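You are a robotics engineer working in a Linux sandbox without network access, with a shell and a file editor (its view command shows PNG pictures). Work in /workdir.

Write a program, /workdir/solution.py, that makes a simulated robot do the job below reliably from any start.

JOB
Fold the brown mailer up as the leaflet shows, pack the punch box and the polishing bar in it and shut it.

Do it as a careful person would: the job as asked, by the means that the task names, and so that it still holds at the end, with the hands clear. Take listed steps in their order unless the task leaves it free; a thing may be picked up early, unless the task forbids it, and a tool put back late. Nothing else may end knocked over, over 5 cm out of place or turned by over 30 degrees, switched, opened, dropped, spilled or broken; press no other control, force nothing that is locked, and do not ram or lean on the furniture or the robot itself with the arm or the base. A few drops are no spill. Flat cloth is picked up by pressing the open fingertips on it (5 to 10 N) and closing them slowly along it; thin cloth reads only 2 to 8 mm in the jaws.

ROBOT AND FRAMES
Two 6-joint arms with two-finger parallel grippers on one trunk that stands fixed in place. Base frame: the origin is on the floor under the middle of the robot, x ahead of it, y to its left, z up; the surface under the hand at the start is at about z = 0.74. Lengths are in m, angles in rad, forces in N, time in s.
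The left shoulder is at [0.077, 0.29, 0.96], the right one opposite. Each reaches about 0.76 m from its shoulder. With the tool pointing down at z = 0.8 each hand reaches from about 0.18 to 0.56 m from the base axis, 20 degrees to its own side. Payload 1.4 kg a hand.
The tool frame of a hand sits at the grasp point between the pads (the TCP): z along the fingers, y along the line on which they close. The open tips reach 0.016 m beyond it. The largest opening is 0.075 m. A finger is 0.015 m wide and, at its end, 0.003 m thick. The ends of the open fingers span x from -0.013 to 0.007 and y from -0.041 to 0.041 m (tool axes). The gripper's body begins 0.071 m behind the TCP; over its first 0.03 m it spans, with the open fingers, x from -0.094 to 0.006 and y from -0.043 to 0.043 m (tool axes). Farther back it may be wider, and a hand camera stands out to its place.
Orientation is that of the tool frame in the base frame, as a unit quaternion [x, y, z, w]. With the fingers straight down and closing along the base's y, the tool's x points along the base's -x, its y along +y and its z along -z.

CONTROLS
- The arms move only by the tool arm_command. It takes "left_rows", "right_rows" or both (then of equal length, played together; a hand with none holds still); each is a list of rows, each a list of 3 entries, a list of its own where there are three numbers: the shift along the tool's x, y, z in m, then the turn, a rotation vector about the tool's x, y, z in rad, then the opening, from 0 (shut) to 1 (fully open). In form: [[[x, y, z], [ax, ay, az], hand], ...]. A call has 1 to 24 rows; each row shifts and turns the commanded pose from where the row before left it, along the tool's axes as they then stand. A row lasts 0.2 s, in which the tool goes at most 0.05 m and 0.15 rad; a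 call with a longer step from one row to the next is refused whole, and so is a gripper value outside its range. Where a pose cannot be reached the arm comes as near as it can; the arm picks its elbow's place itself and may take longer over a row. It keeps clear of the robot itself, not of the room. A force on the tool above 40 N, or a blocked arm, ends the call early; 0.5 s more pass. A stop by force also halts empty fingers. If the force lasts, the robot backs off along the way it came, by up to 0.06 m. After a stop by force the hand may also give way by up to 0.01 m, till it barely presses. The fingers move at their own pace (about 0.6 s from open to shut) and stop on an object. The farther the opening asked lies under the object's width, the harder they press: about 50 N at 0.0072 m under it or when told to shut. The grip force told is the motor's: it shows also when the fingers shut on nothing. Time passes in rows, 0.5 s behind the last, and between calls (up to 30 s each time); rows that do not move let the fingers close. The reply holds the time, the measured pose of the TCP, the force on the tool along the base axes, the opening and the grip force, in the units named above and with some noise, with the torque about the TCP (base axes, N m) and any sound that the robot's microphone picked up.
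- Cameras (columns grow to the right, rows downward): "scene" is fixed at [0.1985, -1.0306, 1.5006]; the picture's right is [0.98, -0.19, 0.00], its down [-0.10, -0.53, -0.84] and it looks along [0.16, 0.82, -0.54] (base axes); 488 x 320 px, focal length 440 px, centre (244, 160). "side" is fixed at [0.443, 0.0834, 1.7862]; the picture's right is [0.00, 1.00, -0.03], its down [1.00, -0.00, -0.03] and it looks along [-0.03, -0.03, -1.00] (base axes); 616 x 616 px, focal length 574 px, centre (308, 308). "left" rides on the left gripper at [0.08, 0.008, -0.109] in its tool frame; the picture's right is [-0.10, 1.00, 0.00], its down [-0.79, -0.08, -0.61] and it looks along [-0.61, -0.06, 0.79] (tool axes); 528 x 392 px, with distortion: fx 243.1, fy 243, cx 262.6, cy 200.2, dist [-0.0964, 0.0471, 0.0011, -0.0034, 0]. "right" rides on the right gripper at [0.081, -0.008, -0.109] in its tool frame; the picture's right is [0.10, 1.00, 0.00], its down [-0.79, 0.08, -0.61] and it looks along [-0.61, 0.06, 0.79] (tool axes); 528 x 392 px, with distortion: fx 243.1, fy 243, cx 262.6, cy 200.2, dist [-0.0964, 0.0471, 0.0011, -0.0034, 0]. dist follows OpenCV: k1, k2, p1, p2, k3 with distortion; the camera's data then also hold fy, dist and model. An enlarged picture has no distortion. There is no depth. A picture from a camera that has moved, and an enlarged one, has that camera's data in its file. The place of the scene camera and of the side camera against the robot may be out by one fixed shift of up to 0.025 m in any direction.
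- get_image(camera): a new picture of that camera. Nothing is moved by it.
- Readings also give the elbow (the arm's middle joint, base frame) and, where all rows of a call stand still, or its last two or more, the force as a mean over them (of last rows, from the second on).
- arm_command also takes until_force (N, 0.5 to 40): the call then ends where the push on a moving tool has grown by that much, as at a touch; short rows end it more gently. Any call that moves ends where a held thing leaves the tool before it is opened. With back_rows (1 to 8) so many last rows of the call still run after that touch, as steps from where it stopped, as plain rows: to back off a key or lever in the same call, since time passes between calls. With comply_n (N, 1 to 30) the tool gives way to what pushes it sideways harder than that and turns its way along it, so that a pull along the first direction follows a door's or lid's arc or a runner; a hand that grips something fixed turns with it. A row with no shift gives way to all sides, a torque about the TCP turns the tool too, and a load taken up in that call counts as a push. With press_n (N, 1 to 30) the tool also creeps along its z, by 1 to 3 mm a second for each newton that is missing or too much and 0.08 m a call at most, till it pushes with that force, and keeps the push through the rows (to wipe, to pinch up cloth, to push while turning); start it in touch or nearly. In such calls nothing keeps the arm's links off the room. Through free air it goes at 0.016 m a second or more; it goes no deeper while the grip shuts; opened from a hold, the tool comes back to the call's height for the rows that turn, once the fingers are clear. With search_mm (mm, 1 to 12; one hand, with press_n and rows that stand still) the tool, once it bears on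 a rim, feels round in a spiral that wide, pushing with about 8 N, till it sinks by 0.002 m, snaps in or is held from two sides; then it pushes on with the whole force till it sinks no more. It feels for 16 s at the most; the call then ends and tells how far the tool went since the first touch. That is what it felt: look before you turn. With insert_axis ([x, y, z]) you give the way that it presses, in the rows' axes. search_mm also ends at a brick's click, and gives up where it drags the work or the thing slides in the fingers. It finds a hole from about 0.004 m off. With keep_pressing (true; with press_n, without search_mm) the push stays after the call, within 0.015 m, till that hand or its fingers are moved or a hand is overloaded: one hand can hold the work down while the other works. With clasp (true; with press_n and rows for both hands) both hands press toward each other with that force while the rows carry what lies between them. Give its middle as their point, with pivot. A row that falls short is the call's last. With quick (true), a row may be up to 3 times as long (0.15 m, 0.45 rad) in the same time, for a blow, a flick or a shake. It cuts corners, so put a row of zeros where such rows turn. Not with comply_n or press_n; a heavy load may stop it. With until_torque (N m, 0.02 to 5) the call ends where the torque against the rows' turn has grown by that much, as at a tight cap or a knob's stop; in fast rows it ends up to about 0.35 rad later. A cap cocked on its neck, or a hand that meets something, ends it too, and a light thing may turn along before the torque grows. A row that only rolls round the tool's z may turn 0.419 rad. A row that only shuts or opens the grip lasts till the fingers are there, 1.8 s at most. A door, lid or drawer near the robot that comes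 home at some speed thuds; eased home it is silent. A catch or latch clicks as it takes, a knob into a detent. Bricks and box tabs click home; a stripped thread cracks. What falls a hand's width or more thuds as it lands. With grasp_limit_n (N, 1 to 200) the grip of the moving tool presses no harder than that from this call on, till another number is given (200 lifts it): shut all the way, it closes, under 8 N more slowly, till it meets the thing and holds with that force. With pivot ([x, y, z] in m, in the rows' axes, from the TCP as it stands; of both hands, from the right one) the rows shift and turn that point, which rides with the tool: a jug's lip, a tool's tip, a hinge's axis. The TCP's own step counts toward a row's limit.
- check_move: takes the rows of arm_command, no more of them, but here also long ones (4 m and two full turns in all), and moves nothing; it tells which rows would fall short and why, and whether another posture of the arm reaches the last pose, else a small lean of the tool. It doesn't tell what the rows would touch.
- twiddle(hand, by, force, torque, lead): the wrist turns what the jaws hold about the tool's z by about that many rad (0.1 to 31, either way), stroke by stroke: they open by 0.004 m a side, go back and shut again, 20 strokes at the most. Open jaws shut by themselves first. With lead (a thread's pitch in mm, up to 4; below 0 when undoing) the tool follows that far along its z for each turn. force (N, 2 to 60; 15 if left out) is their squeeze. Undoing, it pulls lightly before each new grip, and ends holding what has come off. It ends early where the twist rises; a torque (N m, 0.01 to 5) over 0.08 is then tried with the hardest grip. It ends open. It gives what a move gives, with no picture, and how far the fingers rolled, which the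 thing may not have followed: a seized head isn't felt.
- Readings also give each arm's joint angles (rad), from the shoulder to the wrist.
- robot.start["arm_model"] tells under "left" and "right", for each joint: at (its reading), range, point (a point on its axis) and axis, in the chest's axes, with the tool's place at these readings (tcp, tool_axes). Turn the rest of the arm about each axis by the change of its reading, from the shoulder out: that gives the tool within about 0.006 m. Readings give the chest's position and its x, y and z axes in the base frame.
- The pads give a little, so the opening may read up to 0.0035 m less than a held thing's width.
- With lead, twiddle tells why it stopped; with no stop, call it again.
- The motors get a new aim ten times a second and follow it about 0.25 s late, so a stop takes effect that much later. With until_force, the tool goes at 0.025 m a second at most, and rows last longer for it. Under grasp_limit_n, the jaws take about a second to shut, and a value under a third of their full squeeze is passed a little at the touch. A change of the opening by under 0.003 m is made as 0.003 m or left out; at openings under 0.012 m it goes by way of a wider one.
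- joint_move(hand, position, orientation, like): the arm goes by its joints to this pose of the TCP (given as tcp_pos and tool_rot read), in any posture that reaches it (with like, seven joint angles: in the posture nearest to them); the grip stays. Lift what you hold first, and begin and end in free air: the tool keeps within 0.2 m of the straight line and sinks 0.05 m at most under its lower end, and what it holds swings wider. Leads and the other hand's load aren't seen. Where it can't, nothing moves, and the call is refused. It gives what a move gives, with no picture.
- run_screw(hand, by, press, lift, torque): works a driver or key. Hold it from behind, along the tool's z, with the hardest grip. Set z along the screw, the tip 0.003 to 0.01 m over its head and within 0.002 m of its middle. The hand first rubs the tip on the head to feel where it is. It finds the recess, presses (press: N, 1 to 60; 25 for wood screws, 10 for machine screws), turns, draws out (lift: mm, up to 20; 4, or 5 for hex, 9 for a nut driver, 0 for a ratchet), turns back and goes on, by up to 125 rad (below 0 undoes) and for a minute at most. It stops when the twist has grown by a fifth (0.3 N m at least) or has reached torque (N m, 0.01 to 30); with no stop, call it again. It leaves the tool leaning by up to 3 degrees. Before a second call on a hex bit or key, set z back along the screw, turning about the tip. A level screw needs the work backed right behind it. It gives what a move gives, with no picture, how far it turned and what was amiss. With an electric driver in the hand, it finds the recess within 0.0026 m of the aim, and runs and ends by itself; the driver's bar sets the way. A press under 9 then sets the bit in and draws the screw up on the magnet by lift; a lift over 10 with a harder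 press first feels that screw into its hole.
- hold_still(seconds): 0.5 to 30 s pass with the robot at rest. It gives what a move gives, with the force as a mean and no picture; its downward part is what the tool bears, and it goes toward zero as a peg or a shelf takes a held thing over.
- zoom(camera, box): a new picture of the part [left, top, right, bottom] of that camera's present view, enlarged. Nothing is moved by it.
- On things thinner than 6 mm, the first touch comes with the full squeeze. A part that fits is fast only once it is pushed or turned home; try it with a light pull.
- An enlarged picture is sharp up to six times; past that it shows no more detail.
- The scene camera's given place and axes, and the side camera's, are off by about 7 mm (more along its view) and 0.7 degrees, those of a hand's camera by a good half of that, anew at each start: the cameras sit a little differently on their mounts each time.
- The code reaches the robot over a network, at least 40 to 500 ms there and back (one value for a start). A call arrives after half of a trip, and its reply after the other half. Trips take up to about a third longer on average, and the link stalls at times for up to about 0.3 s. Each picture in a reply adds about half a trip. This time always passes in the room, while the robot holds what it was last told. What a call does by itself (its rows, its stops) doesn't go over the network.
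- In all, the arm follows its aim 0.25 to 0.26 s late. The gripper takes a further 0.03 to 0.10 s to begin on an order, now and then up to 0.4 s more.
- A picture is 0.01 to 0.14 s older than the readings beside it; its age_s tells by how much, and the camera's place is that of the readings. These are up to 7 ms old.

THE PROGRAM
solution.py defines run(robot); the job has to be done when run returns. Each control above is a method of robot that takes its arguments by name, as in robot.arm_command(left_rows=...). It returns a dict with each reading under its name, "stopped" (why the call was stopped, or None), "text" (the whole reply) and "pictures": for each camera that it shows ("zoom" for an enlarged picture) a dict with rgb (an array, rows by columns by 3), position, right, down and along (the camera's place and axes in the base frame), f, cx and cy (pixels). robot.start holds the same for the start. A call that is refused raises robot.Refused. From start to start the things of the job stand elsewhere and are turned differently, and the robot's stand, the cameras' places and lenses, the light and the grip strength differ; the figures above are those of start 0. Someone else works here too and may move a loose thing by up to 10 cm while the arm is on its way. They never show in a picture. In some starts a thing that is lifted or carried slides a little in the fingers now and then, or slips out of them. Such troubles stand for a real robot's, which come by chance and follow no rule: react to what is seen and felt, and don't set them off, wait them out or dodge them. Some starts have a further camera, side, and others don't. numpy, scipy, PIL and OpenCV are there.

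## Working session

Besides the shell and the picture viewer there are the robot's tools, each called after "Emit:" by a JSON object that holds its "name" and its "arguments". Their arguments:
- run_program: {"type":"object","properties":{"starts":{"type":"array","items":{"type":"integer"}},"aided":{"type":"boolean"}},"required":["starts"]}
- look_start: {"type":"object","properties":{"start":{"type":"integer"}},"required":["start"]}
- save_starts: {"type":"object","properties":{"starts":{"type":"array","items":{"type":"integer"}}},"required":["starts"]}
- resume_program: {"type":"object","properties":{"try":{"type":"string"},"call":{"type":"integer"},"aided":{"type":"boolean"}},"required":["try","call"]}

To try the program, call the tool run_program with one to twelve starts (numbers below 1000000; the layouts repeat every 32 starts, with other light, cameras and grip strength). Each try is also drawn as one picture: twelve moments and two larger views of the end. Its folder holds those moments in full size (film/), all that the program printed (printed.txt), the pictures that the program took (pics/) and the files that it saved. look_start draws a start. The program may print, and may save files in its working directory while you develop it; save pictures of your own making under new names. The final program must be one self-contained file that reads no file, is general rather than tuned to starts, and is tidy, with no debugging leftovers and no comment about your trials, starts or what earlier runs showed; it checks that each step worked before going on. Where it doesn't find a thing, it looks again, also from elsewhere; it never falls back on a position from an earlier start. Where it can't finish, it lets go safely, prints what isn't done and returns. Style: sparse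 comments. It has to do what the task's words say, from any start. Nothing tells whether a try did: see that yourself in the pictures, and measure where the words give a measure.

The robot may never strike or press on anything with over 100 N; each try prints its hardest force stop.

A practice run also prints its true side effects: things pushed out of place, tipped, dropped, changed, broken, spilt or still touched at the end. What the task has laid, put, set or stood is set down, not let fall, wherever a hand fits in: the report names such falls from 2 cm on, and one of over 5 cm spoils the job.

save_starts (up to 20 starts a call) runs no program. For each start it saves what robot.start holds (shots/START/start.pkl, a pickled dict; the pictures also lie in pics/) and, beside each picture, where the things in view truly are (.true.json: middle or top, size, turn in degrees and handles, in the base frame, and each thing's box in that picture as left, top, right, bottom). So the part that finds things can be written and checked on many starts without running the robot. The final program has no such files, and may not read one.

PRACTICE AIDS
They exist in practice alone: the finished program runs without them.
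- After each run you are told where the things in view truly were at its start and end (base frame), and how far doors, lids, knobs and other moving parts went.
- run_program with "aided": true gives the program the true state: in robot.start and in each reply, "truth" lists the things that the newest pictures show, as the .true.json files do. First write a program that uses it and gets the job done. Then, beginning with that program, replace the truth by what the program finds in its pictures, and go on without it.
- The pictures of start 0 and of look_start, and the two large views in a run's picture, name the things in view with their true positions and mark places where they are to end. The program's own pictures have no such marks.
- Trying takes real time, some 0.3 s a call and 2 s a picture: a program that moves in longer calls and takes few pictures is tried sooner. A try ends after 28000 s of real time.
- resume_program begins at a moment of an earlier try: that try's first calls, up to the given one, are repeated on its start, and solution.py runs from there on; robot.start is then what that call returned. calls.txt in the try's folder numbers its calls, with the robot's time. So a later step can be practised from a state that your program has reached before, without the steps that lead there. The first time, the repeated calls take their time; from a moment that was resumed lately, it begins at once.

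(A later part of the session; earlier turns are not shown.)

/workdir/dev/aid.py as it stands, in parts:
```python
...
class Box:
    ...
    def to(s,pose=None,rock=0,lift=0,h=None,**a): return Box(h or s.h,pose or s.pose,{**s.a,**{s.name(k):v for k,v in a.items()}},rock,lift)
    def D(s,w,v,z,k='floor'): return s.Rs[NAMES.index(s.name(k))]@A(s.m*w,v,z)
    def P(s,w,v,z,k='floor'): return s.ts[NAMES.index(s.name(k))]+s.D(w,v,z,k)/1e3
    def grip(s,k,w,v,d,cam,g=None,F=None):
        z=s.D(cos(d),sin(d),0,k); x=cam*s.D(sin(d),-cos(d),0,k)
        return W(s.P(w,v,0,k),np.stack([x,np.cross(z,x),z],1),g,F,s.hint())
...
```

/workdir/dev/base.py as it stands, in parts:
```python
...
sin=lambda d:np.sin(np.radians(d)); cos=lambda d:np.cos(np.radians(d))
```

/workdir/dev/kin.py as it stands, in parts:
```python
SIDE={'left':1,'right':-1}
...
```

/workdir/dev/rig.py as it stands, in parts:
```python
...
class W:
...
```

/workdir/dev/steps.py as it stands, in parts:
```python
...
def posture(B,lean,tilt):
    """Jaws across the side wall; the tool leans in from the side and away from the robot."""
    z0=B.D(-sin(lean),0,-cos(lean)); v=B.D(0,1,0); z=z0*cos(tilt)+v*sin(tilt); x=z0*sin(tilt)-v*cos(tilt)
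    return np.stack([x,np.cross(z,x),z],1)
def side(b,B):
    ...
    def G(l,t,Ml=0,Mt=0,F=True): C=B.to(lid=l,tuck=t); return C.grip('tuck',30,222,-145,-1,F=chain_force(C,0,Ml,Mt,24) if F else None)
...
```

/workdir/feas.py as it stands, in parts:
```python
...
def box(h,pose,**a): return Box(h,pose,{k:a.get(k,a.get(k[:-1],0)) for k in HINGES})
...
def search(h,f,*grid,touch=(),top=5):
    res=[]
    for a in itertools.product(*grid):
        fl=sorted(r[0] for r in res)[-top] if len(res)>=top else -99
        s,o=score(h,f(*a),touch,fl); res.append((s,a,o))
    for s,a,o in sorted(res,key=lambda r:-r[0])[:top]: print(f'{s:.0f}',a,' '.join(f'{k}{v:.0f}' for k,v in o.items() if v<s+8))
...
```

```bash
cd /workdir; cat dev/steps.py
```

```text
EDGE=.30
def park(b,*hs):
    b.play(**{h:b.swing(h,A(.33,.3*SIDE[h],.95),aim(h,50,15),0) for h in hs or SIDE})
def look(b,h,tag='look'):
    park(b); b.pic('side'); show(b,tag); return seen(b,h)
def rise(b,h,z=.06): return b.line(h,W(F=Z3),W(b.nom[h][0]+UP*z),f=7)
def hold(b,h,p,R,F=Z3,g=0,push=13):
    p=p-corner(R,UP,g)+UP*HALF
    return b.swing(h,p+UP*.09,R,g)+b.line(h,p+UP*.015)+b.line(h,W(p),W(F=F-UP*push),v=.006,f=4)
def drag(b,goal):
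    for _ in range(8):
        B=seen(b,R_); turn=(goal[2]-B.pose[2]+180)%360-180; c=B.P(0,20,0); off=B.to(goal).P(0,20,0)-c
        if abs(turn)<7 and np.linalg.norm(off)<.015: break
        turn=np.clip(turn*1.7+np.clip(turn*2,-12,12),-80,80); off=off*min(1.5,.1/np.linalg.norm(off))
        R={h:aim(h,45,25) for h in SIDE}; at=lambda h,t:c+off*t+Rz(turn*(t-.5))@A(0,.085*SIDE[h],0)
        b.play(**{h:hold(b,h,at(h,0),R[h],push=5) for h in SIDE})
        b.play(**{h:b.line(h,*[W(at(h,t)-corner(R[h],UP)+UP*HALF,F=-5*UP+2.2*unit(at(h,t)-at(h,t-.01)),a=dict(pose=goal)) for t in np.linspace(0,1,16)[1:]]) for h in SIDE})
        show(b,'drag',L,R_); b.play(**{h:rise(b,h,.02) for h in SIDE})
def nick(b,B):
    h=B.h; o=OTHER[h]; N=9
    b.run(o,hold(b,o,B.P(0,85,0),aim(o,90,30,90),F=B.D(0,4,0),g=0,push=17))
    R=aim(h,90,4,90); P=lambda a,d=0:B.to(lid=a).P(0,249.5+d,-1,'tuck')+B.D(0,.003,0)
    b.run(h,b.swing(h,P(0,6)+UP*.06,R)+b.line(h,P(0,6)+UP*.012)+b.line(h,P(0,6)-UP*.002,W(P(0,-8)-UP*.001),W(P(0),F=B.D(0,-N,-2.5)),v=.004)); show(b,'edge',h,o)
    for aa in((2,5,8,12),(16,20,25),(30,36),(42,48)):
        b.go(h,*[W(P(a),F=B.to(lid=a).D(0,-N,min(1.6,a*.08),'lid'),a=dict(lid=a)) for a in aa],v=.008); show(b,f'lift{aa[-1]}',h)
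    b.go(h,W(P(35),F=B.D(0,-3,0)),W(P(25,10),F=Z3,a=dict(lid=15)),P(25,30)); b.run(o,rise(b,o))
def back_off(b,h,d,g=None,up=0):
    p,R,_=b.nom[h]; return b.line(h,W(F=Z3,g=g),W(),W(),W(p-R[:,2]*d+UP*up),f=7)
def enter(b,h,w,g,d=.05,way=None,up=.06):
    p=w.p-(w.R[:,2] if way is None else way)*d
    return b.swing(h,p+UP*up,w.R,g)+b.line(h,p)+b.line(h,W(w.p,a=w.a),v=.015)
def shut(b,h): return b.line(h,W(g=0),W(),W(),W(),W())
def raise_front(b,B):
    h=B.h; o=OTHER[h]; R=aim(h,70,30)
    b.run(h,b.swing(h,B.P(0,150,0)+UP*.09,R,0)+b.line(h,B.P(0,150,20,'lid'))+b.line(h,B.P(0,150,4),W(F=-6*UP),v=.006)); show(b,'rock',h)
    G=lambda a,**k:B.to(front=a,lift=k.pop('lift',0)).grip('front',30,-72,110,1,**k)
    b.run(o,enter(b,o,G(30,lift=19),.8,.06,B.D(0,1,0))); show(b,'in',o)
    b.run(o,shut(b,o)); show(b,'shut',o); b.run(h,rise(b,h)); show(b,'free',o)
    b.go(o,G(40,lift=8),*[G(a,F=-5*UP) for a in(50,60,70,80,90,100)],v=.01); show(b,'up',o); b.wait(2)
    b.go(o,*[G(a,F=-2*UP) for a in(90,80,70,58)]); show(b,'rest',o); b.run(o,back_off(b,o,.06,.3))
def mix(p,q,t): return tuple(A(*p)+(A(*q)-A(*p))*t)
def over_front(b,B,x):
    h=B.h; o=OTHER[h]; m=-B.m; y0=90-90*m; a0=B['front']
    G=lambda a,pose=None,**k:B.to(pose,front=a).grip('front',30,-72,100,1,**k)
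    b.run(o,enter(b,o,G(a0),.4)); b.run(o,shut(b,o)); show(b,'shut',o)
    p1=(x,-.1*m,y0+20*m); p2=(x,.04*m,y0-27*m)
    b.go(o,*[G(a0+(90-a0)*t,mix(B.pose,p1,t),F=-3*UP) for t in np.linspace(0,1,8)[1:]],v=.02); show(b,'slid',o)
    b.go(o,*[G(a,p1,F=-6*UP) for a in(100,110,120,128,134,138)],v=.01); show(b,'over',o); b.wait(7); show(b,'waited',o)
    b.go(o,*[G(a,p1,F=-2*UP) for a in(125,110,95,80)]); show(b,'rest',o)
    b.go(o,*[G(80,mix(p1,p2,t),F=-1*UP) for t in np.linspace(0,1,10)[1:]],v=.02); show(b,'carried',o); b.run(o,back_off(b,o,.06,.3))
def raise_back(b,B):
    h=B.h; o=OTHER[h]
    if b.n<48: b.run(o,hold(b,o,B.to(h=o).P(130,0,0),aim(o,90,55,60),push=11))
    G=lambda a,lid=8,**k:B.to(back=a,lid=lid,tuck=0,pose=k.pop('pose',None),lift=k.pop('lift',0)).grip('tuck',-10,215,-140,-1,**k)
    w=G(22); w.p=B.P(-10,215,0,'tuck'); w.a=None
    if b.n<48: b.run(h,enter(b,h,w,.6,.06,B.D(-.5,-.87,0,'tuck'))); show(b,'in',h); b.run(h,shut(b,h)); show(b,'shut',h)
    F=lambda a,f:B.to(back=a).D(0,0,f,'back')
    if b.n<48: b.go(h,*[G(a,l,F=F(a,1.8)) for a,l in((18,14),(25,16),(35,18),(45,18),(55,18),(65,18),(75,16),(85,16),(95,14),(105,14),(115,12),(122,12))]); show(b,'up',h,o)
    b.go(h,W(F=A(0,0,-3.5)+B.D(0,-1,0))); b.run(o,back_off(b,o,.05)+b.swing(o,A(.33,.3*SIDE[o],.95),aim(o,50,15),0)); show(b,'alone',h)
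    for aa in(((128,10),(134,8)),((140,6),(144,4))): b.go(h,*[G(a,l,F=-4.5*UP+B.D(0,-.5,0)) for a,l in aa]); show(b,'over',h)
    b.wait(7); show(b,'waited',h)
    b.go(h,*[G(a,12,F=-UP*(a-82)/16) for a in(130,115,100,90,84)]); show(b,'rest',h); p1=(.44,0,-90)
    b.go(h,*[G(84,12,pose=mix(B.pose,p1,t)) for t in np.linspace(0,1,10)[1:]],v=.015); show(b,'turned',h); b.run(h,back_off(b,h,.06,.4))
def ear(b,B,s):
    h=B.h; o=OTHER[h]; k='fear' if s<0 else 'bear'
    def K(a,F=0):
        C=B.to(**{k:a}); n=C.D(0,0,-1,k); R=aim(h,np.interp(a,(0,90,150),(65,60,72) if s<0 else (80,60,58)),52,np.interp(a,(90,140),(90,102)))
        return W(C.P(np.interp(a,(60,140),(109,105)),s*np.interp(a,(90,146),(66,66) if s<0 else (63,56)),-1.5,k)-corner(R,n),R,0,-F*n,C.hint())
    w=K(-22); w.a=None; b.run(h,enter(b,h,w,0,.04,B.D(-1,0,-.3)))
    for aa in((-5,8,20,35),(50,65,80,95),(110,125,137,146)):
        b.go(h,*[K(a,np.interp(a,(0,17),(0,2.7))) for a in aa],v=.008); show(b,k,h)
    b.wait(4); b.go(h,*[K(a,np.interp(a,(85,150),(0,2.7))) for a in(135,120,105,90,75)],v=.015); b.go(h,b.nom[h][0]+B.D(.045,0,.03)); show(b,'out')
def steady(b,B,o,push=7,turn=None,d=122,v=-80):
    a=max(85,B["front"]); C=B.to(h=o); G=lambda a,pose=None,**k:C.to(pose,front=a).grip('front',38,v,d,1,**k)
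    goal=B.pose if turn is None else (.44,0,-90-SIDE[o]*turn)
    b.run(o,enter(b,o,G(B['front']),.4)+shut(b,o)+b.line(o,*[G(a,mix(B.pose,goal,t),F=-UP) for t in(.25,.5,.75,1) if turn is not None],G(a,goal,F=-push*UP),v=.015)); return B.to(goal,front=a)
def ears(b,B):
    h=B.h; o=OTHER[h]; a0=B['front']; B=steady(b,B,o); show(b,'steady',o)
    for s in(-1,1): ear(b,B,s)
    b.go(o,B.to(h=o,front=a0).grip('front',38,-80,122,1,F=-UP))
    b.play(**{o:back_off(b,o,.07,.3),h:rise(b,h,.08)})
def posture(B,lean,tilt):
    """Jaws across the side wall; the tool leans in from the side and away from the robot."""
    z0=B.D(-sin(lean),0,-cos(lean)); v=B.D(0,1,0); z=z0*cos(tilt)+v*sin(tilt); x=z0*sin(tilt)-v*cos(tilt)
    return np.stack([x,np.cross(z,x),z],1)
def side(b,B):
    h=B.h; o=OTHER[h]; a0=B['front']; B=steady(b,B,o,2); C=B.to(h=o); S=lambda a,F,**k:C.to(front=a,**k).grip('front',38,-80,122,1,F=F)
    def K(a,r,v,lean,tilt,gap,F):
        C=B.to(outer=a[0],top=a[1],inner=a[2]); n=C.D(0,0,-1,'inner'); R=posture(B,lean,tilt); y=B.D(-cos(lean),0,sin(lean))
        p=C.P(144.2+r,v,-1.5,'inner')-R[:,0]*(.0015-.0055*np.clip(R[:,0]@n/.08,-1,1))-y*(gap/2e3+.003*(y@n<0))
        return W(p,R,gap/75,-F*n,C.hint())
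    b.go(o,S(a0+2,Z3,rock=0),S(a0+2,Z3,rock=8),S(a0+2,Z3,rock=16)); show(b,'tilt',o)
    w=W(B.P(190,-24,6),posture(B,55,0)); b.run(h,enter(b,h,w,0,.03,B.D(-1,0,0))); show(b,'under',h)
    b.play(**{h:b.line(h,K((12,1,1),44,-22,55,0,0,1),v=.008),o:b.line(o,S(a0+2,Z3,rock=8),S(85,Z3),W(F=-9*UP))}); show(b,'down',h,o)
    b.go(h,*[K((a,5,4),38,v,l,t,0,1.7) for a,v,l,t in((25,-20,55,3),(40,-18,55,6),(55,-14,52,10),(70,-10,48,14),(88,-6,45,18))],v=.015); show(b,'up',h,o)
    b.go(h,*[K((90,8,6),38,-4,l,20,g,2) for l,g in((44,10),(43,20),(42,30),(41,40),(40,50),(40,60))]); show(b,'open',h)
    b.go(h,*[K((92,t,i),36,0,l,22,g,3.5) for t,i,l,g in((25,10,40,62),(45,12,38,64),(65,14,35,66),(80,16,32,66))],v=.012); show(b,'over',h,o)
    b.go(o,S(a0,-UP)); b.run(o,back_off(b,o,.07,.3)+b.swing(o,A(.33,.3*SIDE[o],.95),aim(o,50,15),0)); show(b,'alone',h)
    b.go(h,*[K((91,t,i),36,0,l,t_,g,3.5) for t,i,g,l,t_ in((88,22,56,24,26),(90,35,47,16,30),(90,48,38,10,30))],v=.012); show(b,'down',h)
def seat(b,B,limit=14):
    h=B.h; R=posture(B,0,25); K=lambda g,z,F=0,o=None:W(B.P(79.5-g/2,2,z),R,o,-F*UP,B.to(outer=90,top=90,inner=90).hint())
    def S(t): N=seen(b,h); show(b,t,h); print('   ',N['outer'],N['top'],N['inner'],b.r[h+'_finger_force'])
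    b.go(h,K(34,29,2,34/75),K(28,31,1,28/75),W()); S('near')
    soft(b,b.run,h,b.line(h,K(22,32,1,0),K(16,33,1),*[W()]*6),grasp_limit_n=limit); S('squeezed')
    for z in(27,21,15): soft(b,b.run,h,b.line(h,K(11,z,limit*.8),W(),v=.003)); S('slid')
    b.run(h,b.line(h,W(F=Z3),f=8)+b.line(h,W(g=.4),W(),W(),W()),grasp_limit_n=200); S('open'); b.run(h,back_off(b,h,.07))
def lock(b,B):
    h=B.h; R=aim(h,90,2,0); p=B.P(72,0,63)-R[:,0]*.0015
    b.run(h,b.swing(h,p+UP*.05,R,0)+b.line(h,p+UP*.012)+b.line(h,p,v=.006)+b.line(h,W(F=-26*UP),W(),f=5)); show(b,'press',h); b.run(h,rise(b,h)); show(b,'locked')
def unsteady(b,B,o): b.run(o,back_off(b,o,.07,.3))
def chain_force(B,Mb,Ml,Mt,r):
    """Force at the tuck (r from its crease) that gives these moments at the back and lid creases, with Mt at the tuck's."""
    hs=[B.P(0,47.5,0,'back'),B.P(0,106.5,0,'lid')]; t=B.P(0,198,0,'tuck'); ax=B.Rs[0][:,0]
    return np.linalg.lstsq(np.array([np.cross(ax,t-p) for p in hs]+[ax]),A(Mb-Mt,Ml-Mt,0),rcond=.15)[0]
def tuck(b,B):
    h=B.h; o=OTHER[h]; B=steady(b,B,o,turn=6); show(b,'steady',o); l0=B['lid']; l1=48-B['back']
    def G(l,t,Ml=0,Mt=0,F=True): C=B.to(lid=l,tuck=t); return C.grip('tuck',30,222,-145,-1,F=chain_force(C,0,Ml,Mt,24) if F else None)
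    b.run(h,enter(b,h,G(l0,0,F=False),.4,.06,up=0)+shut(b,h)); show(b,'pinch',h)
    for tt in((10,20),(35,50),(65,80),(95,110)): b.go(h,*[G(np.interp(t,(0,65),(l0,l1)),t,-.05,min(.2,t/80)) for t in tt],v=.015); show(b,'tuck',h); print(b.nom[h][2].round(1))
    b.wait(2); b.go(h,*[G(l1+(110-t)/4,t,0,(t-58)/260) for t in(95,80,60)]); show(b,'rest',h); b.run(h,back_off(b,h,.06,.4)); show(b,'free')
def room(h,p,R):
    q=true_ik(h,CAL[h],p-R@TIP,R)
    return -1 if q is None else min(np.min(q-QLO),np.min(QHI-q),q[2]-BEND-.15)
def pack(b,B,name,z):
    h=B.h; t=b.truth[name]; c=A(*t['centre'][:2],TABLE); best=None
    for flip,lean,tilt in itertools.product((0,180),(10,20,30),(0,-8,8,-15,15)):
        R=Rz(t['yaw']+flip)@Rx(tilt)@Ry(-lean)@DOWN; p=c+UP*(.003+.018*abs(sin(tilt)))+R[:,2]*A(1,1,0)*.006
        sc=min(.3,room(h,p,R),room(h,p+UP*.07,R))-abs(tilt)*.008-abs(lean-30)*.004
        if best is None or sc>best[0]: best=sc,p,R,lean,tilt
    sc,p,R,lean,tilt=best; print(name,round(sc,2),lean,tilt)
    b.run(h,b.swing(h,p+UP*.1,R,.85)+b.line(h,p+UP*.03)+b.line(h,p,v=.012)); b.run(h,shut(b,h),grasp_limit_n=30); print('held',b.r[h+'_opening'],b.r[h+'_finger_force'])
    Q=Rz(B.pose[2]+90)@Ry(-5)@aim(h,90,lean); q=B.P(0,6,z+4.5)+Q[:,2]*A(1,1,0)*.006
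    b.run(h,b.line(h,p+UP*.1)+b.swing(h,q+UP*.095,Q)); show(b,'over',h); print(b.truth[name])
    b.run(h,b.line(h,q+UP*.015,v=.015)+b.line(h,W(q,F=-3*UP),W(),v=.005)); show(b,'down',h)
    b.run(h,b.line(h,W(F=Z3,g=.62),W(),W())+b.line(h,q+UP*.1,v=.015),grasp_limit_n=200); b.pic(h); show(b,'out',h); print(b.truth[name]); park(b,h)
def wing(b,B):
    h=B.h; o=OTHER[h]; B=steady(b,B,o,turn=10); show(b,'steady',o); l0=B['lid']; y=B.D(0,0,1,'lid'); z=B.D(-sin(67),-cos(67),0,'lid'); x=B.D(cos(67),-sin(67),0,'lid'); R=np.stack([x,np.cross(z,x),z],1)
    def K(a,gap,F=0,give=0):
        C=B.to(wing=a,lid=l0+give); n=C.D(0,0,-1,'wing')
        p=C.P(104,146,-1.5,'wing')-x*(.0015-.0055*np.clip(x@n/.08,-1,1))-y*(gap/2e3+.003*(y@n<0))
        return W(p,R,gap/75,-F*n,C.hint())
    w=K(-22,0); w.a=None; b.run(h,enter(b,h,w,0,.04,B.D(-1,0,.3)))
    for aa in(((0,0),(10,0),(20,0)),((35,5),(50,15)),((65,30),(85,45)),((100,52),(115,50),(130,42)),((142,31),(152,23),(162,17))):
        b.go(h,*[K(a,g,np.interp(a,(0,17,115,140),(0,3.8,3.8,0)),np.interp(a,(0,17,45,90),(0,16,13,0))) for a,g in aa],v=.01); show(b,'wing',h)
    b.wait(4); show(b,'waited',h); b.go(h,*[K(a,g) for a,g in((140,34),(120,46),(100,54),(80,54))],v=.015); b.run(h,back_off(b,h,.05)); show(b,'out'); unsteady(b,B,o)
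def jaws_along(B,lean,tilt):
    """Jaws across the lid's creases; the tool leans in from the side and away from the robot."""
    y=B.D(0,cos(tilt),sin(tilt)); n=B.D(0,sin(tilt),-cos(tilt)); w=B.D(1,0,0); z=n*cos(lean)-w*sin(lean); x=n*sin(lean)+w*cos(lean)
    return np.stack([x,np.cross(z,x),z],1),y
def vee(B,th,t,r,gap,tilt,F,lid=None,out=0,lean=55,w=30,back=69):
    C=B.to(back=back,lid=th-back,tuck=t); R,y=jaws_along(B,lean,tilt); n=C.D(0,0,-1,'tuck'); p=C.P(w,198+r,-1.5-out,'tuck')+y*.003*np.clip(y@n/.2,0,1)
    if gap is None: m=C.D(0,0,-1,'lid'); gap=(C.P(0,198,-1.5,'lid')-p)@m/(y@m)*1e3
    if lid: p=C.P(w,198-lid,-1.5,'lid')-y*gap/1e3
    return W(p+y*gap/2e3-R[:,0]*.007,R,gap/75,C.D(0,-F[1],F[0],'lid'),C.hint())
def close_lid(b,B):
    h=B.h; o=OTHER[h]; B=steady(b,B,o,turn=22,d=136,v=-88); show(b,'steady',o); b0=B['back']; th0=b0+B['lid']; t0=B['tuck']; V=lambda *a,**k:vee(B,*a,**k)
    s=V(th0,t0,27,44,-32,(0,0),out=12,back=b0); b.run(h,b.swing(h,s.p+B.D(.06,-.02,.03),s.R,s.g)+b.line(h,s.p+B.D(.02,0,.02),s.p))
    b.go(h,V(th0,t0,27,44,-32,(0,0),back=b0),V(80,t0+6,27,44,-34,(.6,.7),back=max(b0,65)),V(90,t0+17,28,44,-35,(.8,1.7)),v=.008); show(b,'push',h)
    b.go(h,V(97,82,29,None,-35,(1,3)),V(104,95,30,None,-27,(1.8,3.8)),v=.006); show(b,'vee',h)
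    b.go(h,V(115,98,30,None,-16,(2,3.8)),V(126,100,30,None,-6,(2,3.8)),v=.008); show(b,'vee',h)
    b.run(o,back_off(b,o,.07,.3)+b.swing(o,A(.33,.3*SIDE[o],.95),aim(o,50,15),0)); show(b,'alone',h)
    b.go(h,V(137,100,30,None,5,(2,3.5)),V(146,100,30,None,14,(2,3.3)),v=.006); show(b,'vee',h)
    b.go(h,V(154,94,28,None,18,(2.2,2.8),lean=50),V(165,80,22,None,14,(2.6,1.5),lean=45),v=.006); show(b,'in',h)
    V=lambda *a,**k:vee(B,*a,lean=45,**k)
    b.go(h,V(167,75,0,48,3,(3.5,.5),26),V(167,70,0,62,-2,(3.5,.5),26),V(167,70,0,75,-2,(3.5,.5),24),W(),v=.006); show(b,'let go',h)
    b.go(h,V(173,70,0,75,4,(3.5,.3),28),V(179,66,0,75,12,(4,0),38),v=.006); b.wait(5); show(b,'down',h)
```

```bash
cd /workdir; cat feas.py; cat dry.py; cat dev/m.py; cat lay.py; cat dev/calfit.py; ls runs | tail -30
```

```text
import numpy as np,re,itertools
from scipy.spatial import cKDTree
for f in('base','kin','model','arm'): exec(open(f'dev/{f}.py').read())
RESUME={}
for f in('rig','aid'): exec(open(f'dev/{f}.py').read())
src=open('dry.py').read(); exec(src[src.index('def shell'):src.index('def cloud')])
def box(h,pose,**a): return Box(h,pose,{k:a.get(k,a.get(k[:-1],0)) for k in HINGES})
def cloud(h,w,g=0):
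    g=w.g if w.g is not None else g
    p=w.p-w.R@TIP; f=FIN+[0,g*37.5,0]; X=np.vstack([f,f*[1,-1,1],RIGID])/1e3; q=ik(h,p,w.R)
    if q is None: return None
    _,E,J,W_,_,_=fk(h,q,True); arm=balls(h,q)
    return p+X@w.R.T,X[:,2],arm,margin(h,p,w.R)*57.3
def pdist(X,B,skip=(),far=.02):
    out={}
    for i,k in enumerate(NAMES):
        if k in skip: continue
        Y=(X-B.ts[i])@B.Rs[i]; poly=PANELS[k][3]; Y=Y[(np.abs(Y[:,2])<far)&(Y[:,:2]>poly.min(0)-far).all(1)&(Y[:,:2]<poly.max(0)+far).all(1)]
        if not len(Y): continue
        a=poly[:,None]; e=np.roll(poly,-1,0)[:,None]-a; t=np.clip(((Y[:,:2]-a)*e).sum(2)/(e*e).sum(2),0,1)
        d=np.where(inside(poly,Y[:,:2]),0,np.linalg.norm(Y[:,:2]-a-t[...,None]*e,axis=2).min(0))
        out[k]=(np.hypot(d,np.maximum(np.abs(Y[:,2])-.0015,0))).min()*1e3
    return out
pl=lambda X:np.linalg.norm(np.maximum(np.maximum(A(-.1,-.34,.84)-X,X-A(.185,.34,.875)),0),axis=1).min()*1e3
def score(h,seq,touch=(),floor=-99):
    """seq: (Box, W, other hand's W or None)"""
    o={}
    def note(k,v): o[k]=min(o.get(k,999),v)
    C=[cloud(h,w) for _,w,_ in seq]
    if any(c is None for c in C): return -99,{}
    for X,z,arm,J in C:
        note('J',J-6); note('table',min((X[z<-.012,2].min()-.74)*1e3,(arm[:,2].min()-.74)*1e3-35)); note('plate',min(pl(X),pl(arm[:,:3])-35)-5)
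    if min(o.values())<floor: return min(o.values()),o
    for (B,w,ow),(X,z,arm,J) in zip(seq,C):
        t=[B.name(k) for k in touch]
        for k,d in pdist(X[z<-.058],B).items(): note(k,d)
        for k,d in pdist(arm[:,:3],B,far=.07).items(): note('a-'+k,d-42)
        for k,d in pdist(X[(z>=-.058)&(z<-.008)],B,t).items(): note('f-'+k,d*1.5)
        if ow is not None:
            c,_,ca,_=cloud(OTHER[h],ow)
            note('hands',1e3*apart(X,arm,c,ca)-5)
        if min(o.values())<floor: break
    return min(o.values()),o
def search(h,f,*grid,touch=(),top=5):
    res=[]
    for a in itertools.product(*grid):
        fl=sorted(r[0] for r in res)[-top] if len(res)>=top else -99
        s,o=score(h,f(*a),touch,fl); res.append((s,a,o))
    for s,a,o in sorted(res,key=lambda r:-r[0])[:top]: print(f'{s:.0f}',a,' '.join(f'{k}{v:.0f}' for k,v in o.items() if v<s+8))
def press(p,R,g=0): return W(p-corner(R,UP,g)+UP*HALF,R,g)
"""Kinematic dry run of solution.py with clearances: dry.py [start] [dx]"""
import sys,os,pickle,json,glob,io,contextlib,numpy as np
from scipy.spatial import cKDTree
n=sys.argv[1] if len(sys.argv)>1 else '15'
G={}; exec(compile(open('solution.py').read(),'solution.py','exec'),G); globals().update({k:G[k] for k in('rv','Rot','A','ik','fk','margin','PANELS','NAMES','HINGES','place','inside','LONG','SIDE','true_tool','CAL')})
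G['DRY']=True; G['KP']=G['KP']*1e6
if len(sys.argv)>2: G['EDGE']=float(sys.argv[2])
def shell(x,y,z,d=9):
    g=np.stack(np.meshgrid(*[np.linspace(a,b,max(2,int((b-a)/d)+1)) for a,b in(x,y,z)],indexing='ij'),-1)
    m=np.ones(g.shape[:3],bool); m[1:-1,1:-1,1:-1]=False; return g[m]
FIN=[]
for z in np.arange(16,-59,-3.):
    x0=np.interp(-z,(-16,10,30,45,50),(-4,-27,-44,-69,-90)); t=np.interp(-z,(-16,10,30,48),(3,6,13.5,20))
    for x in np.linspace(x0,7,int((7-x0)/5)+2): FIN+=[(x,0,z),(x,t*(1 if x>-30 else .6),z)]
FIN=np.array(FIN)
RIGID=np.vstack([shell((-94,7),(-42,42),(-101,-60)),[(-43+30*np.cos(a),30*np.sin(a),z) for a in np.arange(0,6.28,.35) for z in range(-200,-100,10)],shell((0,70),(-10,10),(-128,-116)),shell((66,106),(-26,26),(-138,-106))])
def balls(h,q):
    S,E,J,W,_,_=fk(h,q,True); u=lambda v:v/np.linalg.norm(v); n=u(np.cross([0,0,1],W-S)); k=np.cross(u(W-J),n); E=E+.057*np.cross(u(J-E),n)
    return np.array([[*(a+(c-a)*t),r] for a,c,r,m in((W+.04*k,W+.088*k,.04,3),(W,J,.032,3),(J,E,.046,12)) for t in np.linspace(0,1,m)])
def apart(a,aa,c,ca):
    ta,tc=cKDTree(a),cKDTree(c)
    return min(ta.query(c,distance_upper_bound=.06)[0].min(),(ta.query(ca[:,:3])[0]-ca[:,3]).min(),(tc.query(aa[:,:3])[0]-aa[:,3]).min(),(np.linalg.norm(aa[:,None,:3]-ca[:,:3],axis=2)-aa[:,3:]-ca[:,3]).min()-.015)
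def cloud(h,p,R,o):
    q=ik(h,p,R); pt,Rt=true_tool(h,CAL[h],q); f=FIN+[0,o*500,0]; X=np.vstack([f,f*[1,-1,1],RIGID])/1e3
    S,E,J,W,_,_=fk(h,q,True); d=pt-p
    arm=balls(h,q)
    return pt+X@Rt.T,X[:,2],arm
def panel_dist(X,Rs,ts,far=.012):
    out={}
    for i,k in enumerate(NAMES):
        Y=(X-ts[i])@Rs[i]; poly=PANELS[k][3]; Y=Y[(np.abs(Y[:,2])<far)&(Y[:,:2]>poly.min(0)-far).all(1)&(Y[:,:2]<poly.max(0)+far).all(1)]
        if not len(Y): continue
        a=poly[:,None]; e=np.roll(poly,-1,0)[:,None]-a; t=np.clip(((Y[:,:2]-a)*e).sum(2)/(e*e).sum(2),0,1)
        d=np.where(inside(poly,Y[:,:2]),0,np.linalg.norm(Y[:,:2]-a-t[...,None]*e,axis=2).min(0))
        out[k]=(np.hypot(d,np.maximum(np.abs(Y[:,2])-.0015,0))).min()
    return out
class Mock:
    def __init__(s):
        s.start=pickle.load(open(f'shots/{n}/start.pkl','rb')); T={}
        for f in glob.glob(f'shots/{n}/pics/*.true.json'):
            d=json.load(open(f))
            for t in (d if isinstance(d,list) else d['things']): T[t['name']]=t
        if os.path.exists('resume.pkl'):
            e=pickle.load(open('resume.pkl','rb')); s.start.update(e['r']); T={t['name']:t for t in e['state']['truth'].values()}
            for h,(p,R,F) in e['state']['nom'].items(): pass
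        for k,v in LONG.items(): T.setdefault('brown mailer '+v,{'name':'brown mailer '+v,'now':0})
        s.T=T; s.start['truth']=list(T.values()); s.r={k:v for k,v in s.start.items() if k!='pictures'}; s.r['stopped']=None; s.n=0
    def hint(s,a):
        for k,v in (a or {}).items():
            if k=='pose': s.T['brown mailer'].update(centre=[v[0],v[1],.741],yaw=v[2])
            else: s.T['brown mailer '+LONG[k]]['now']=v
    def arm_command(s,left_rows=None,right_rows=None,**kw):
        b=sys._getframe(1).f_locals['s']; s.n+=1; bad={}
        if not hasattr(s,'P'): s.P={h:(b.log[0]['state']['cmd'][h]) for h in SIDE}
        def note(k,d,lim):
            if d<lim: bad[k]=min(bad.get(k,9),d)
        for i in range(len(left_rows or right_rows)):
            for a in b.hint[i]: s.hint(a)
            for h,rows in(('left',left_rows),('right',right_rows)):
                if not rows: continue
                d,w,g=rows[i]; p,R=s.P[h]; assert s.n+i==1 or np.linalg.norm(d)<=.05 and np.linalg.norm(w)<=.15,(d,w)
                s.P[h]=p,R=p+R@d,R@rv(w); s.r[h+'_tcp_pos']=p.tolist(); s.r[h+'_tool_rot']=Rot.from_matrix(R).as_quat().tolist(); s.r[h+'_opening']=g*.075
                note(h[0]+' joint(mrad)',margin(h,p,R),.08)
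            C={h:cloud(h,*s.P[h],s.r[h+'_opening']) for h in SIDE}; (a,_,aa),(c,_,ca)=C.values()
            note('HANDS',apart(a,aa,c,ca),.015)
            m=s.T['brown mailer']; Rs,ts=place((*m['centre'][:2],np.radians(m['yaw'])),np.radians([s.T['brown mailer '+LONG[k]]['now'] for k in HINGES]))
            for h,(X,z,arm) in C.items():
                note(h[0]+' PLATE',np.linalg.norm(np.maximum(np.maximum(A(-.1,-.34,.84)-X,X-A(.185,.34,.875)),0),axis=1).min(),.012)
                on=X[(z<-.012)&(X[:,0]>G.get('EDGE',0)-.005)]
                if len(on): note(h[0]+' table',on[:,2].min()-.74,.008)
                for k,d in panel_dist(X[z<-.056],Rs,ts).items(): note(h[0]+' BODY-'+k,d,.005)
                for k,d in panel_dist(arm[:,:3],Rs,ts,.06).items(): note(h[0]+' ARM-'+k,d-.04,.005)
                if 'FIN' in os.environ:
                    for k,d in panel_dist(X[(z>=-.056)&(z<.0)],Rs,ts).items(): note(h[0]+' fin-'+k,d,.0006)
            s.r['time']+=.2
        s.r['time']+=.7
        if bad: print(f'call {s.n} {line()}:',', '.join(f'{k} {v*1e3:.0f}' for k,v in bad.items()),file=sys.stderr)
        return dict(s.r)
    def get_image(s,camera): return dict(s.r,pictures={camera:s.start['pictures'][camera]})
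    def zoom(s,camera,box): return dict(s.r,pictures={'zoom':s.start['pictures'][camera]})
    def hold_still(s,seconds): s.r['time']+=seconds; return dict(s.r)
OFF=open('solution.py').read().split('DRY=False\n')[0].count('\n')+1
def line():
    f=sys._getframe(); o=[]
    while f:
        if f.f_code.co_filename=='solution.py' and f.f_lineno>OFF: o.append(f'{f.f_code.co_name}:{f.f_lineno-OFF}')
        f=f.f_back
    return '<'.join(o[:2])
G['Rig'].save=lambda s:None
m=Mock()
try:
    with contextlib.redirect_stdout(io.StringIO()): G['run'](m)
    print('dry ok',m.n,'calls',round(m.r['time']),'s')
except RuntimeError as e:
    import traceback; print('FAIL',e,[f'{f.name}:{f.lineno-OFF}' for f in traceback.extract_tb(e.__traceback__) if f.filename=='solution.py' and f.lineno>OFF])
DRY=False
def main(b):
    B=seen(b,L); h=L; V=lambda k,a,F,tilt=0:vee(B,k+91,80,0,75,tilt,(F*sin(k),-F*cos(k)),a,lean=45,back=k,w=25)
    b.go(h,V(69,30,4),V(69,12,4),v=.006); show(b,'slid',h)
    for F in(7,10,14):
        b.go(h,V(72,12,F),W(),v=.004); show(b,'push',h)
        if seen(b,L)['back']>74: break
    for k in(80,88): b.go(h,V(k,12,F*.7),W(),v=.004); show(b,'push',h)
    b.wait(8); show(b,'held',h); b.run(h,rise(b,h)); show(b,'free'); b.wait(10); park(b); b.pic('side'); b.pic('scene'); show(b,'end')
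import glob,json,numpy as np
def truth(n):
    T={}
    for f in glob.glob(f'shots/{n}/pics/*.true.json'):
        d=json.load(open(f))
        for t in (d if isinstance(d,list) else d['things']): T[t['name']]=t
    return T
if __name__=='__main__':
  for n in range(32):
    T=truth(n); print(n,*[f"({T[k]['centre'][0]:.2f},{T[k]['centre'][1]:.2f},{T[k]['yaw']:.0f})" for k in('brown mailer','punch box','polishing bar')],[k for k in T if not k.startswith('brown') and k not in('punch box','polishing bar')])
for f in('lib','kin','model'): exec(open(f'dev/{f}.py').read())
from scipy.optimize import least_squares
def sample(im,uv): return cv2.remap(im,uv[...,0].astype('f4'),uv[...,1].astype('f4'),cv2.INTER_LINEAR,borderMode=cv2.BORDER_REPLICATE)
def truepose(T):
    T={t['name']:t for t in T}; m=T['brown mailer']; src=[(0,0)];dst=[m['centre'][:2]]
    ref={'back wall':(0,77.2),'front wall':(0,-76.8),'lid':(0,152.4),'tuck flap':(0,224)}
    for n,s in(('left',-1),('right',1)):
        for k,v in{'back ear':(95.5,75.5),'front ear':(95.5,-75.5),'inner wall':(172.9,0),'outer wall':(108,0),'wall top':(140.8,0),'lid wing':(88.3,152.3)}.items(): ref[n+' '+k]=(s*v[0],v[1])
    for k,v in ref.items():
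        if 'brown mailer '+k in T: src.append(A(*v)/1e3); dst.append(T['brown mailer '+k]['centre'][:2])
    src=np.array(src);dst=np.array(dst)
    return least_squares(lambda x:np.r_[((src@Rz(np.degrees(x[2]))[:2,:2].T+x[:2])-dst).ravel(),.02*(x[2]-np.radians(m['yaw']))],[*m['centre'][:2],np.radians(m['yaw'])]).x
def fitcam(cam,pose,wide=True):
    Rs,ts=place(pose,np.zeros(16)); m=~E_CREASE
    X=(E_POINT[m]+[0,0,HALF])@Rs[0].T+ts[0]; T=E_DIR[m]@Rs[0].T; N=np.cross(T,[0,0,1])
    im=cam.rgb.astype('f4'); Y=im[...,0]-im[...,2]*1.03
    p0,R0=cam.p.copy(),cam.R.copy(); piv=p0+R0[:,2]*.14
    def setc(x): r=rv(x[3:]); cam.R=r@R0; cam.p=piv+r@(p0-piv)+x[:3]
    x=np.zeros(6)
    for W in ((20,16,12,8,5,4,3,3) if wide else(6,4,3,3)):
        setc(x); uv=cam.project(X); t=cam.project(X+T*.001)-uv; t/=np.linalg.norm(t,axis=1)[:,None]; n=np.stack([t[:,1],-t[:,0]],1)
        n*=np.sign(np.sum(n*(cam.project(X+N*.001)-uv),1))[:,None]
        ok=(uv>4).all(1)&(uv<cam.size-5).all(1)&((X-cam.p)@cam.R[:,2]>.03)&~((uv[:,1]>165)&(np.abs(uv[:,0]-263)<np.minimum(8+(uv[:,1]-165)*.7,np.where(uv[:,1]>285,125,75))))
        s=np.arange(-W-1,W+1.01,.5); pr=sample(Y,uv[:,None]+n[:,None]*s[:,None]); g=pr[:,:-2]-pr[:,2:]; ss=s[1:-1]
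        k=np.argmax(g*np.exp(-.5*(ss/W)**2),1); k=np.clip(k,1,len(ss)-2); i=np.arange(len(k))
        w=np.exp(-.5*((ss-ss[k][:,None])/1.)**2)*np.maximum(g,0)**2; d=(w*ss).sum(1)/(w.sum(1)+1e-9); ok&=g[i,k]>12
        tgt=uv+n*d[:,None]
        def res(x): setc(x); return np.r_[np.sum((cam.project(X[ok])-tgt[ok])*n[ok],1),x[:3]/.02,x[3:]/.1]
        r=least_squares(res,x,loss='cauchy',f_scale=max(.4,W/6),x_scale=.01); x=r.x
    setc(x); e=np.full(len(X),np.nan); e[ok]=r.fun[:-6]
    sc=np.sum((cam.project(X+N*.001)-cam.project(X))*n,1)
    return x,np.mean(np.abs(r.fun[:-6])<.7),ok.sum(),uv[ok],e/sc,np.sqrt(np.diag(np.linalg.inv(r.jac.T@r.jac)))*.4
if __name__=='__main__':
  L=pickle.load(open('runs/009_start15/log.pkl','rb')); out=[]; ims=[]; E=[]
  for k,e in enumerate(L):
    if not e['cmd'] or not e['pics']: continue
    h=list(e['pics'])[0]; cam=Cam(e['pics'][h]); pose=truepose(e['truth']); r=e['r']
    p=np.array(r[h+'_tcp_pos']); R=Rot.from_quat(r[h+'_tool_rot']).as_matrix(); p0,R0=cam.p.copy(),cam.R.copy()
    x,inl,n,uv,err,sd=fitcam(cam,pose); dR=cam.R@R0.T; tip=p+R[:,2]*.016; tip1=cam.p+dR@(tip-p0)
    print(k,h,'tip',((tip1-tip)*1e3).round(1),'z',round((tip1[2]-.743)*1e3,1),'rot',np.degrees(logm(dR)).round(1),round(inl,2),n,(sd[:3]*1e3).max().round(1))
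    out.append(dict(k=k,h=h,p=p,R=R,qc=ik(h,*e['cmd'][h]),cp0=p0,cR0=R0,cp=cam.p,cR=cam.R,inl=inl,n=n,pose=pose,sd=sd))
    if inl>.6: E.append(err)
  pickle.dump((out,E),open('cal.pkl','wb'))
020_start15
021_start15
022_start15
023_start15
024_start15
025_start15
026_start15
027_start15
028_start15
029_start15
030_start15
031_start15
032_start15
033_start15
034_start15
035_start15
036_start15
037_start15
038_start15
039_start15
040_start15
041_start15
042_start15
043_start15
044_start15
045_start15
046_start15
047_start15
048_start15
049_start15
```

View /workdir/start0/pics/000_scene.png

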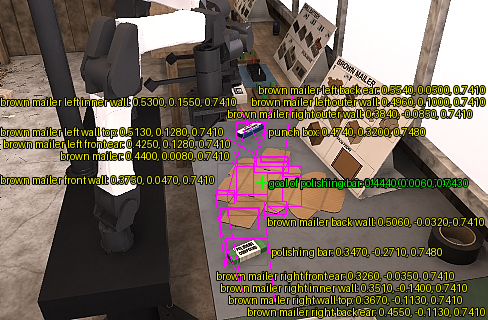

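```bash
cd /workdir
sed -i "s/for k,d in pdist(arm\[:,:3\],B,far=.07).items(): note('a-'+k,d-42)/for k,d in pdist(np.delete(arm,2,0)[:,:3],B,far=.07).items(): note('a-'+k,d-38)/" feas.py
sed -i "s/panel_dist(arm\[:,:3\],Rs,ts,.06).items(): note(h\[0\]+' ARM-'+k,d-.04,.005)/panel_dist(np.delete(arm,2,0)[:,:3],Rs,ts,.06).items(): note(h[0]+' ARM-'+k,d-.037,.005)/" dry.py
cat > t.py <<'E'
exec(open('feas.py').read()); exec(open('dev/steps.py').read())
h='right'; o='left'
def B0(turn,x=.44,**a): return box(h,(x,0,-90-SIDE[o]*turn),**{**dict(front=80,back=88,lid=1,fear=90,bear=90),**a})
def H(B,v=140,d=205): return B.to(h=o).grip('lid',52,v,d,-1,g=.04)
print('holder')
def f(turn,v,d):
    s=[]
    for back,lid in((68,18),(88,1)):
        B=B0(turn,back=back,lid=lid); w=H(B,v,d); s.append((B,w,None))
    B=B0(turn,back=68,lid=18); w=H(B,v,d); w.p=w.p-w.R[:,2]*.075; w.g=.45; s.append((B,w,None))
    return s
search(o,f,(-20,-10,0,10),(130,145,160),(195,205,215,225),touch=('lid','wing'),top=12)
E
python3 t.py
```

```text
holder
0 (-20, 130, 195) table7 innerL8 wingL5 f-wingL0
0 (-20, 130, 205) wingL3 f-wingL0
0 (-20, 130, 215) tuck8 wingL4 f-tuck0 f-wingL0
0 (-20, 130, 225) tuck3 wingL5 f-tuck0 f-wingL0
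0 (-20, 145, 195) wingL8 f-wingL0
0 (-20, 145, 205) f-wingL0
0 (-20, 145, 215) f-tuck0 f-wingL0
0 (-20, 145, 225) tuck5 f-tuck0 f-wingL0
0 (-20, 160, 195) f-wingL0
0 (-20, 160, 205) f-tuck5 f-wingL0
0 (-20, 160, 215) f-tuck0 f-wingL0
0 (-20, 160, 225) f-tuck0 f-wingL0
```

```bash
cd /workdir; cat > t.py <<'E'
exec(open('feas.py').read()); exec(open('dev/steps.py').read())
h='right'; o='left'
def B0(turn,x=.44,**a): return box(h,(x,0,-90-SIDE[o]*turn),**{**dict(front=80,back=88,lid=1,fear=90,bear=90),**a})
def H(B,v=140,d=205,w=56): return B.to(h=o).grip('lid',w,v,d,-1,g=.04)
print('holder')
def f(turn,v,d):
    s=[]
    for back,lid in((68,18),(88,1)):
        B=B0(turn,back=back,lid=lid); w=H(B,v,d); s.append((B,w,None))
    B=B0(turn,back=68,lid=18); w=H(B,v,d); w.p=w.p-w.R[:,2]*.075; w.g=.45; s.append((B,w,None))
    return s
for turn in(-10,0,10,20): search(o,f,(turn,),(130,145,160),(195,205,215,225),touch=('lid','wingL','tuck'),top=4)
def K(B,a,r,v,lean,tilt,gap):
    C=B.to(outer=a[0],top=a[1],inner=a[2]); n=C.D(0,0,-1,'inner'); R=posture(B,lean,tilt); y=B.D(-cos(lean),0,sin(lean))
    p=C.P(144.2+r,v,-1.5,'inner')-R[:,0]*(.0015-.0055*np.clip(R[:,0]@n/.08,-1,1))-y*(gap/2e3+.003*(y@n<0))
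    return C,W(p,R,gap/75),H(B,135,205)
for a,r,gap,leans in(((55,5,4),38,0,(52,)),((88,5,4),38,0,(45,55)),((90,8,6),38,60,(40,50)),((92,45,12),36,64,(38,)),((92,80,16),36,66,(32,)),((91,88,22),36,56,(24,)),((90,90,48),36,38,(10,)),((90,90,80),33,22,(0,))):
    print(a); search(h,lambda turn,v,lean,tilt:[K(B0(turn),a,r,v,lean,tilt,gap)],(0,),(-10,0),leans,(15,22,30,37,45),touch=('inner','outer','top'),top=4)
E
python3 t.py
```

```text
holder
26 (-10, 160, 215) J29 tuck28 wingL26
18 (-10, 160, 205) J19 wingL18
18 (-10, 160, 225) tuck18
12 (-10, 145, 215) tuck19 wingL12
20 (0, 160, 215) J20 wingL26
17 (0, 160, 205) J17 wingL18
13 (0, 160, 225) J13 tuck18
12 (0, 145, 215) tuck19 wingL12
-6 (10, 130, 215) J-6
-11 (10, 130, 205) J-11
-11 (10, 130, 225) J-11
-99 (10, 130, 195) 
-99 (20, 130, 195) 
-99 (20, 130, 205) 
-99 (20, 130, 215) 
-99 (20, 130, 225) 
(55, 5, 4)
37 (0, -10, 52, 22) J37
37 (0, 0, 52, 22) J37
36 (0, 0, 52, 30) J36
34 (0, -10, 52, 30) J34
(88, 5, 4)
47 (0, -10, 45, 22) J47
42 (0, 0, 45, 22) J49 f-wingR42
41 (0, 0, 45, 30) J41
40 (0, -10, 45, 15) J45 f-wingR40
(90, 8, 6)
47 (0, -10, 40, 22) J47
44 (0, 0, 40, 22) J50 f-wingR44
43 (0, -10, 50, 22) J43
42 (0, -10, 40, 15) J49 f-wingR42
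(92, 45, 12)
38 (0, -10, 38, 30) J40 wingR38
36 (0, 0, 38, 37) J36
33 (0, -10, 38, 37) J33
32 (0, 0, 38, 30) wingR32 f-lid39 f-wingR36
(92, 80, 16)
36 (0, -10, 32, 37) J36 table40
32 (0, 0, 32, 45) J32 table37
30 (0, -10, 32, 45) J30 table37
24 (0, 0, 32, 37) wingR24 f-lid30 f-wingR30
(91, 88, 22)
40 (0, -10, 24, 37) J40 table45
28 (0, -10, 24, 45) J33 f-fearR28
28 (0, 0, 24, 45) J35 f-fearR28
18 (0, 0, 24, 37) lid21 tuck18 wingR23 f-lid19 f-tuck22 f-wingR24
(90, 90, 48)
16 (0, -10, 10, 37) f-fearR16
15 (0, -10, 10, 45) f-front22 f-fearR15
15 (0, 0, 10, 45) f-fearR15
15 (0, 0, 10, 37) lid15 tuck15 wingR18 f-lid18 f-tuck20 f-fearR16 f-wingR18
(90, 90, 80)
14 (0, 0, 0, 37) lid15 tuck15 wingR16 f-lid18 f-fearR14 f-wingR18
14 (0, -10, 0, 45) f-front16 f-fearR14
14 (0, 0, 0, 45) f-fearR14
14 (0, -10, 0, 37) f-fearR14
```

```bash
cd /workdir
cat > t.py <<'E'
exec(open('feas.py').read()); exec(open('dev/steps.py').read())
h='right'; o='left'
def B0(turn,x=.44,**a): return box(h,(x,0,-90-SIDE[o]*turn),**{**dict(front=80,back=88,lid=4,fear=90,bear=90),**a})
def H(B,t=50,w=98,v=80,g=.04): return B.to(h=o).grip('bear',w,v,270-t,-1,g=g)
print('holder')
def f(turn,t,w,v):
    s=[]
    for back in(68,90):
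        B=B0(turn,back=back); s.append((B,H(B,t,w,v),None))
    B=B0(turn,back=68); s.append((B,H(B,t,w,v,.4),None)); return s
for turn in(-10,0,10,20): search(o,f,(turn,),(45,50,55),(98,104),(74,80),touch=('bearL',),top=3)
def K(B,a,r,v,lean,tilt,gap):
    C=B.to(outer=a[0],top=a[1],inner=a[2]); n=C.D(0,0,-1,'inner'); R=posture(B,lean,tilt); y=B.D(-cos(lean),0,sin(lean))
    p=C.P(144.2+r,v,-1.5,'inner')-R[:,0]*(.0015-.0055*np.clip(R[:,0]@n/.08,-1,1))-y*(gap/2e3+.003*(y@n<0))
    return C,W(p,R,gap/75),H(B)
for a,r,gap,leans in(((90,8,6),38,60,(40,)),((92,45,12),36,64,(38,)),((92,80,16),36,66,(32,)),((91,88,22),36,56,(24,)),((90,90,48),36,38,(10,)),((90,90,80),33,22,(0,)),((90,90,85),44,30,(0,))):
    print(a); search(h,lambda turn,v,lean,tilt:[K(B0(turn),a,r,v,lean,tilt,gap)],(0,),(-5,0),leans,(30,37,45),touch=('inner','outer','top','fear','bear'),top=3)
E
python3 t.py
```

```text
holder
9 (-10, 50, 98, 80) lid13 tuck13 f-lid12 f-tuck15 f-wingL14 f-fearL9
7 (-10, 45, 104, 80) lid9 tuck8 wingL14 f-lid7 f-tuck12 f-wingL8 f-fearL7
4 (-10, 55, 98, 80) f-fearL4
9 (0, 50, 98, 80) lid13 tuck13 f-lid12 f-tuck15 f-wingL14 f-fearL9
7 (0, 45, 104, 80) lid9 tuck8 wingL14 f-lid7 f-tuck12 f-wingL8 f-fearL7
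4 (0, 55, 98, 80) f-fearL4
9 (10, 50, 98, 80) lid13 tuck13 f-lid12 f-tuck15 f-wingL14 f-fearL9
7 (10, 45, 104, 80) lid9 tuck8 wingL14 f-lid7 f-tuck12 f-wingL8 f-fearL7
4 (10, 55, 98, 80) f-fearL4
9 (20, 50, 98, 80) lid13 tuck13 f-lid12 f-tuck15 f-wingL14 f-fearL9
7 (20, 45, 104, 80) lid9 tuck8 wingL14 f-lid7 f-tuck12 f-wingL8 f-fearL7
4 (20, 55, 98, 80) f-fearL4
(90, 8, 6)
41 (0, 0, 40, 30) J41
39 (0, -5, 40, 30) J39
34 (0, 0, 40, 37) J34
(92, 45, 12)
36 (0, 0, 38, 37) J36 wingR42
35 (0, -5, 38, 37) J35
33 (0, -5, 38, 30) wingR33 f-lid39 f-wingR37
(92, 80, 16)
32 (0, 0, 32, 45) J32 table37
31 (0, -5, 32, 45) J31 table37
25 (0, -5, 32, 37) wingR25 f-lid31 f-wingR31
(91, 88, 22)
35 (0, 0, 24, 45) J35 table42 hands36
34 (0, -5, 24, 45) J34 hands36
18 (0, -5, 24, 37) lid21 tuck18 wingR24 f-lid20 f-tuck22 f-wingR25
(90, 90, 48)
0 (0, -5, 10, 30) lid0 tuck0 wingR6 f-lid0 f-wingR1 hands1
0 (0, 0, 10, 30) lid2 tuck0 wingR4 f-lid0 f-wingR0 hands3
-6 (0, 0, 10, 37) hands-6
(90, 90, 80)
-19 (0, 0, 0, 30) hands-19
-23 (0, -5, 0, 30) hands-23
-31 (0, 0, 0, 37) hands-31
(90, 90, 85)
-14 (0, 0, 0, 30) hands-14
-17 (0, -5, 0, 30) hands-17
-23 (0, -5, 0, 45) hands-23
```

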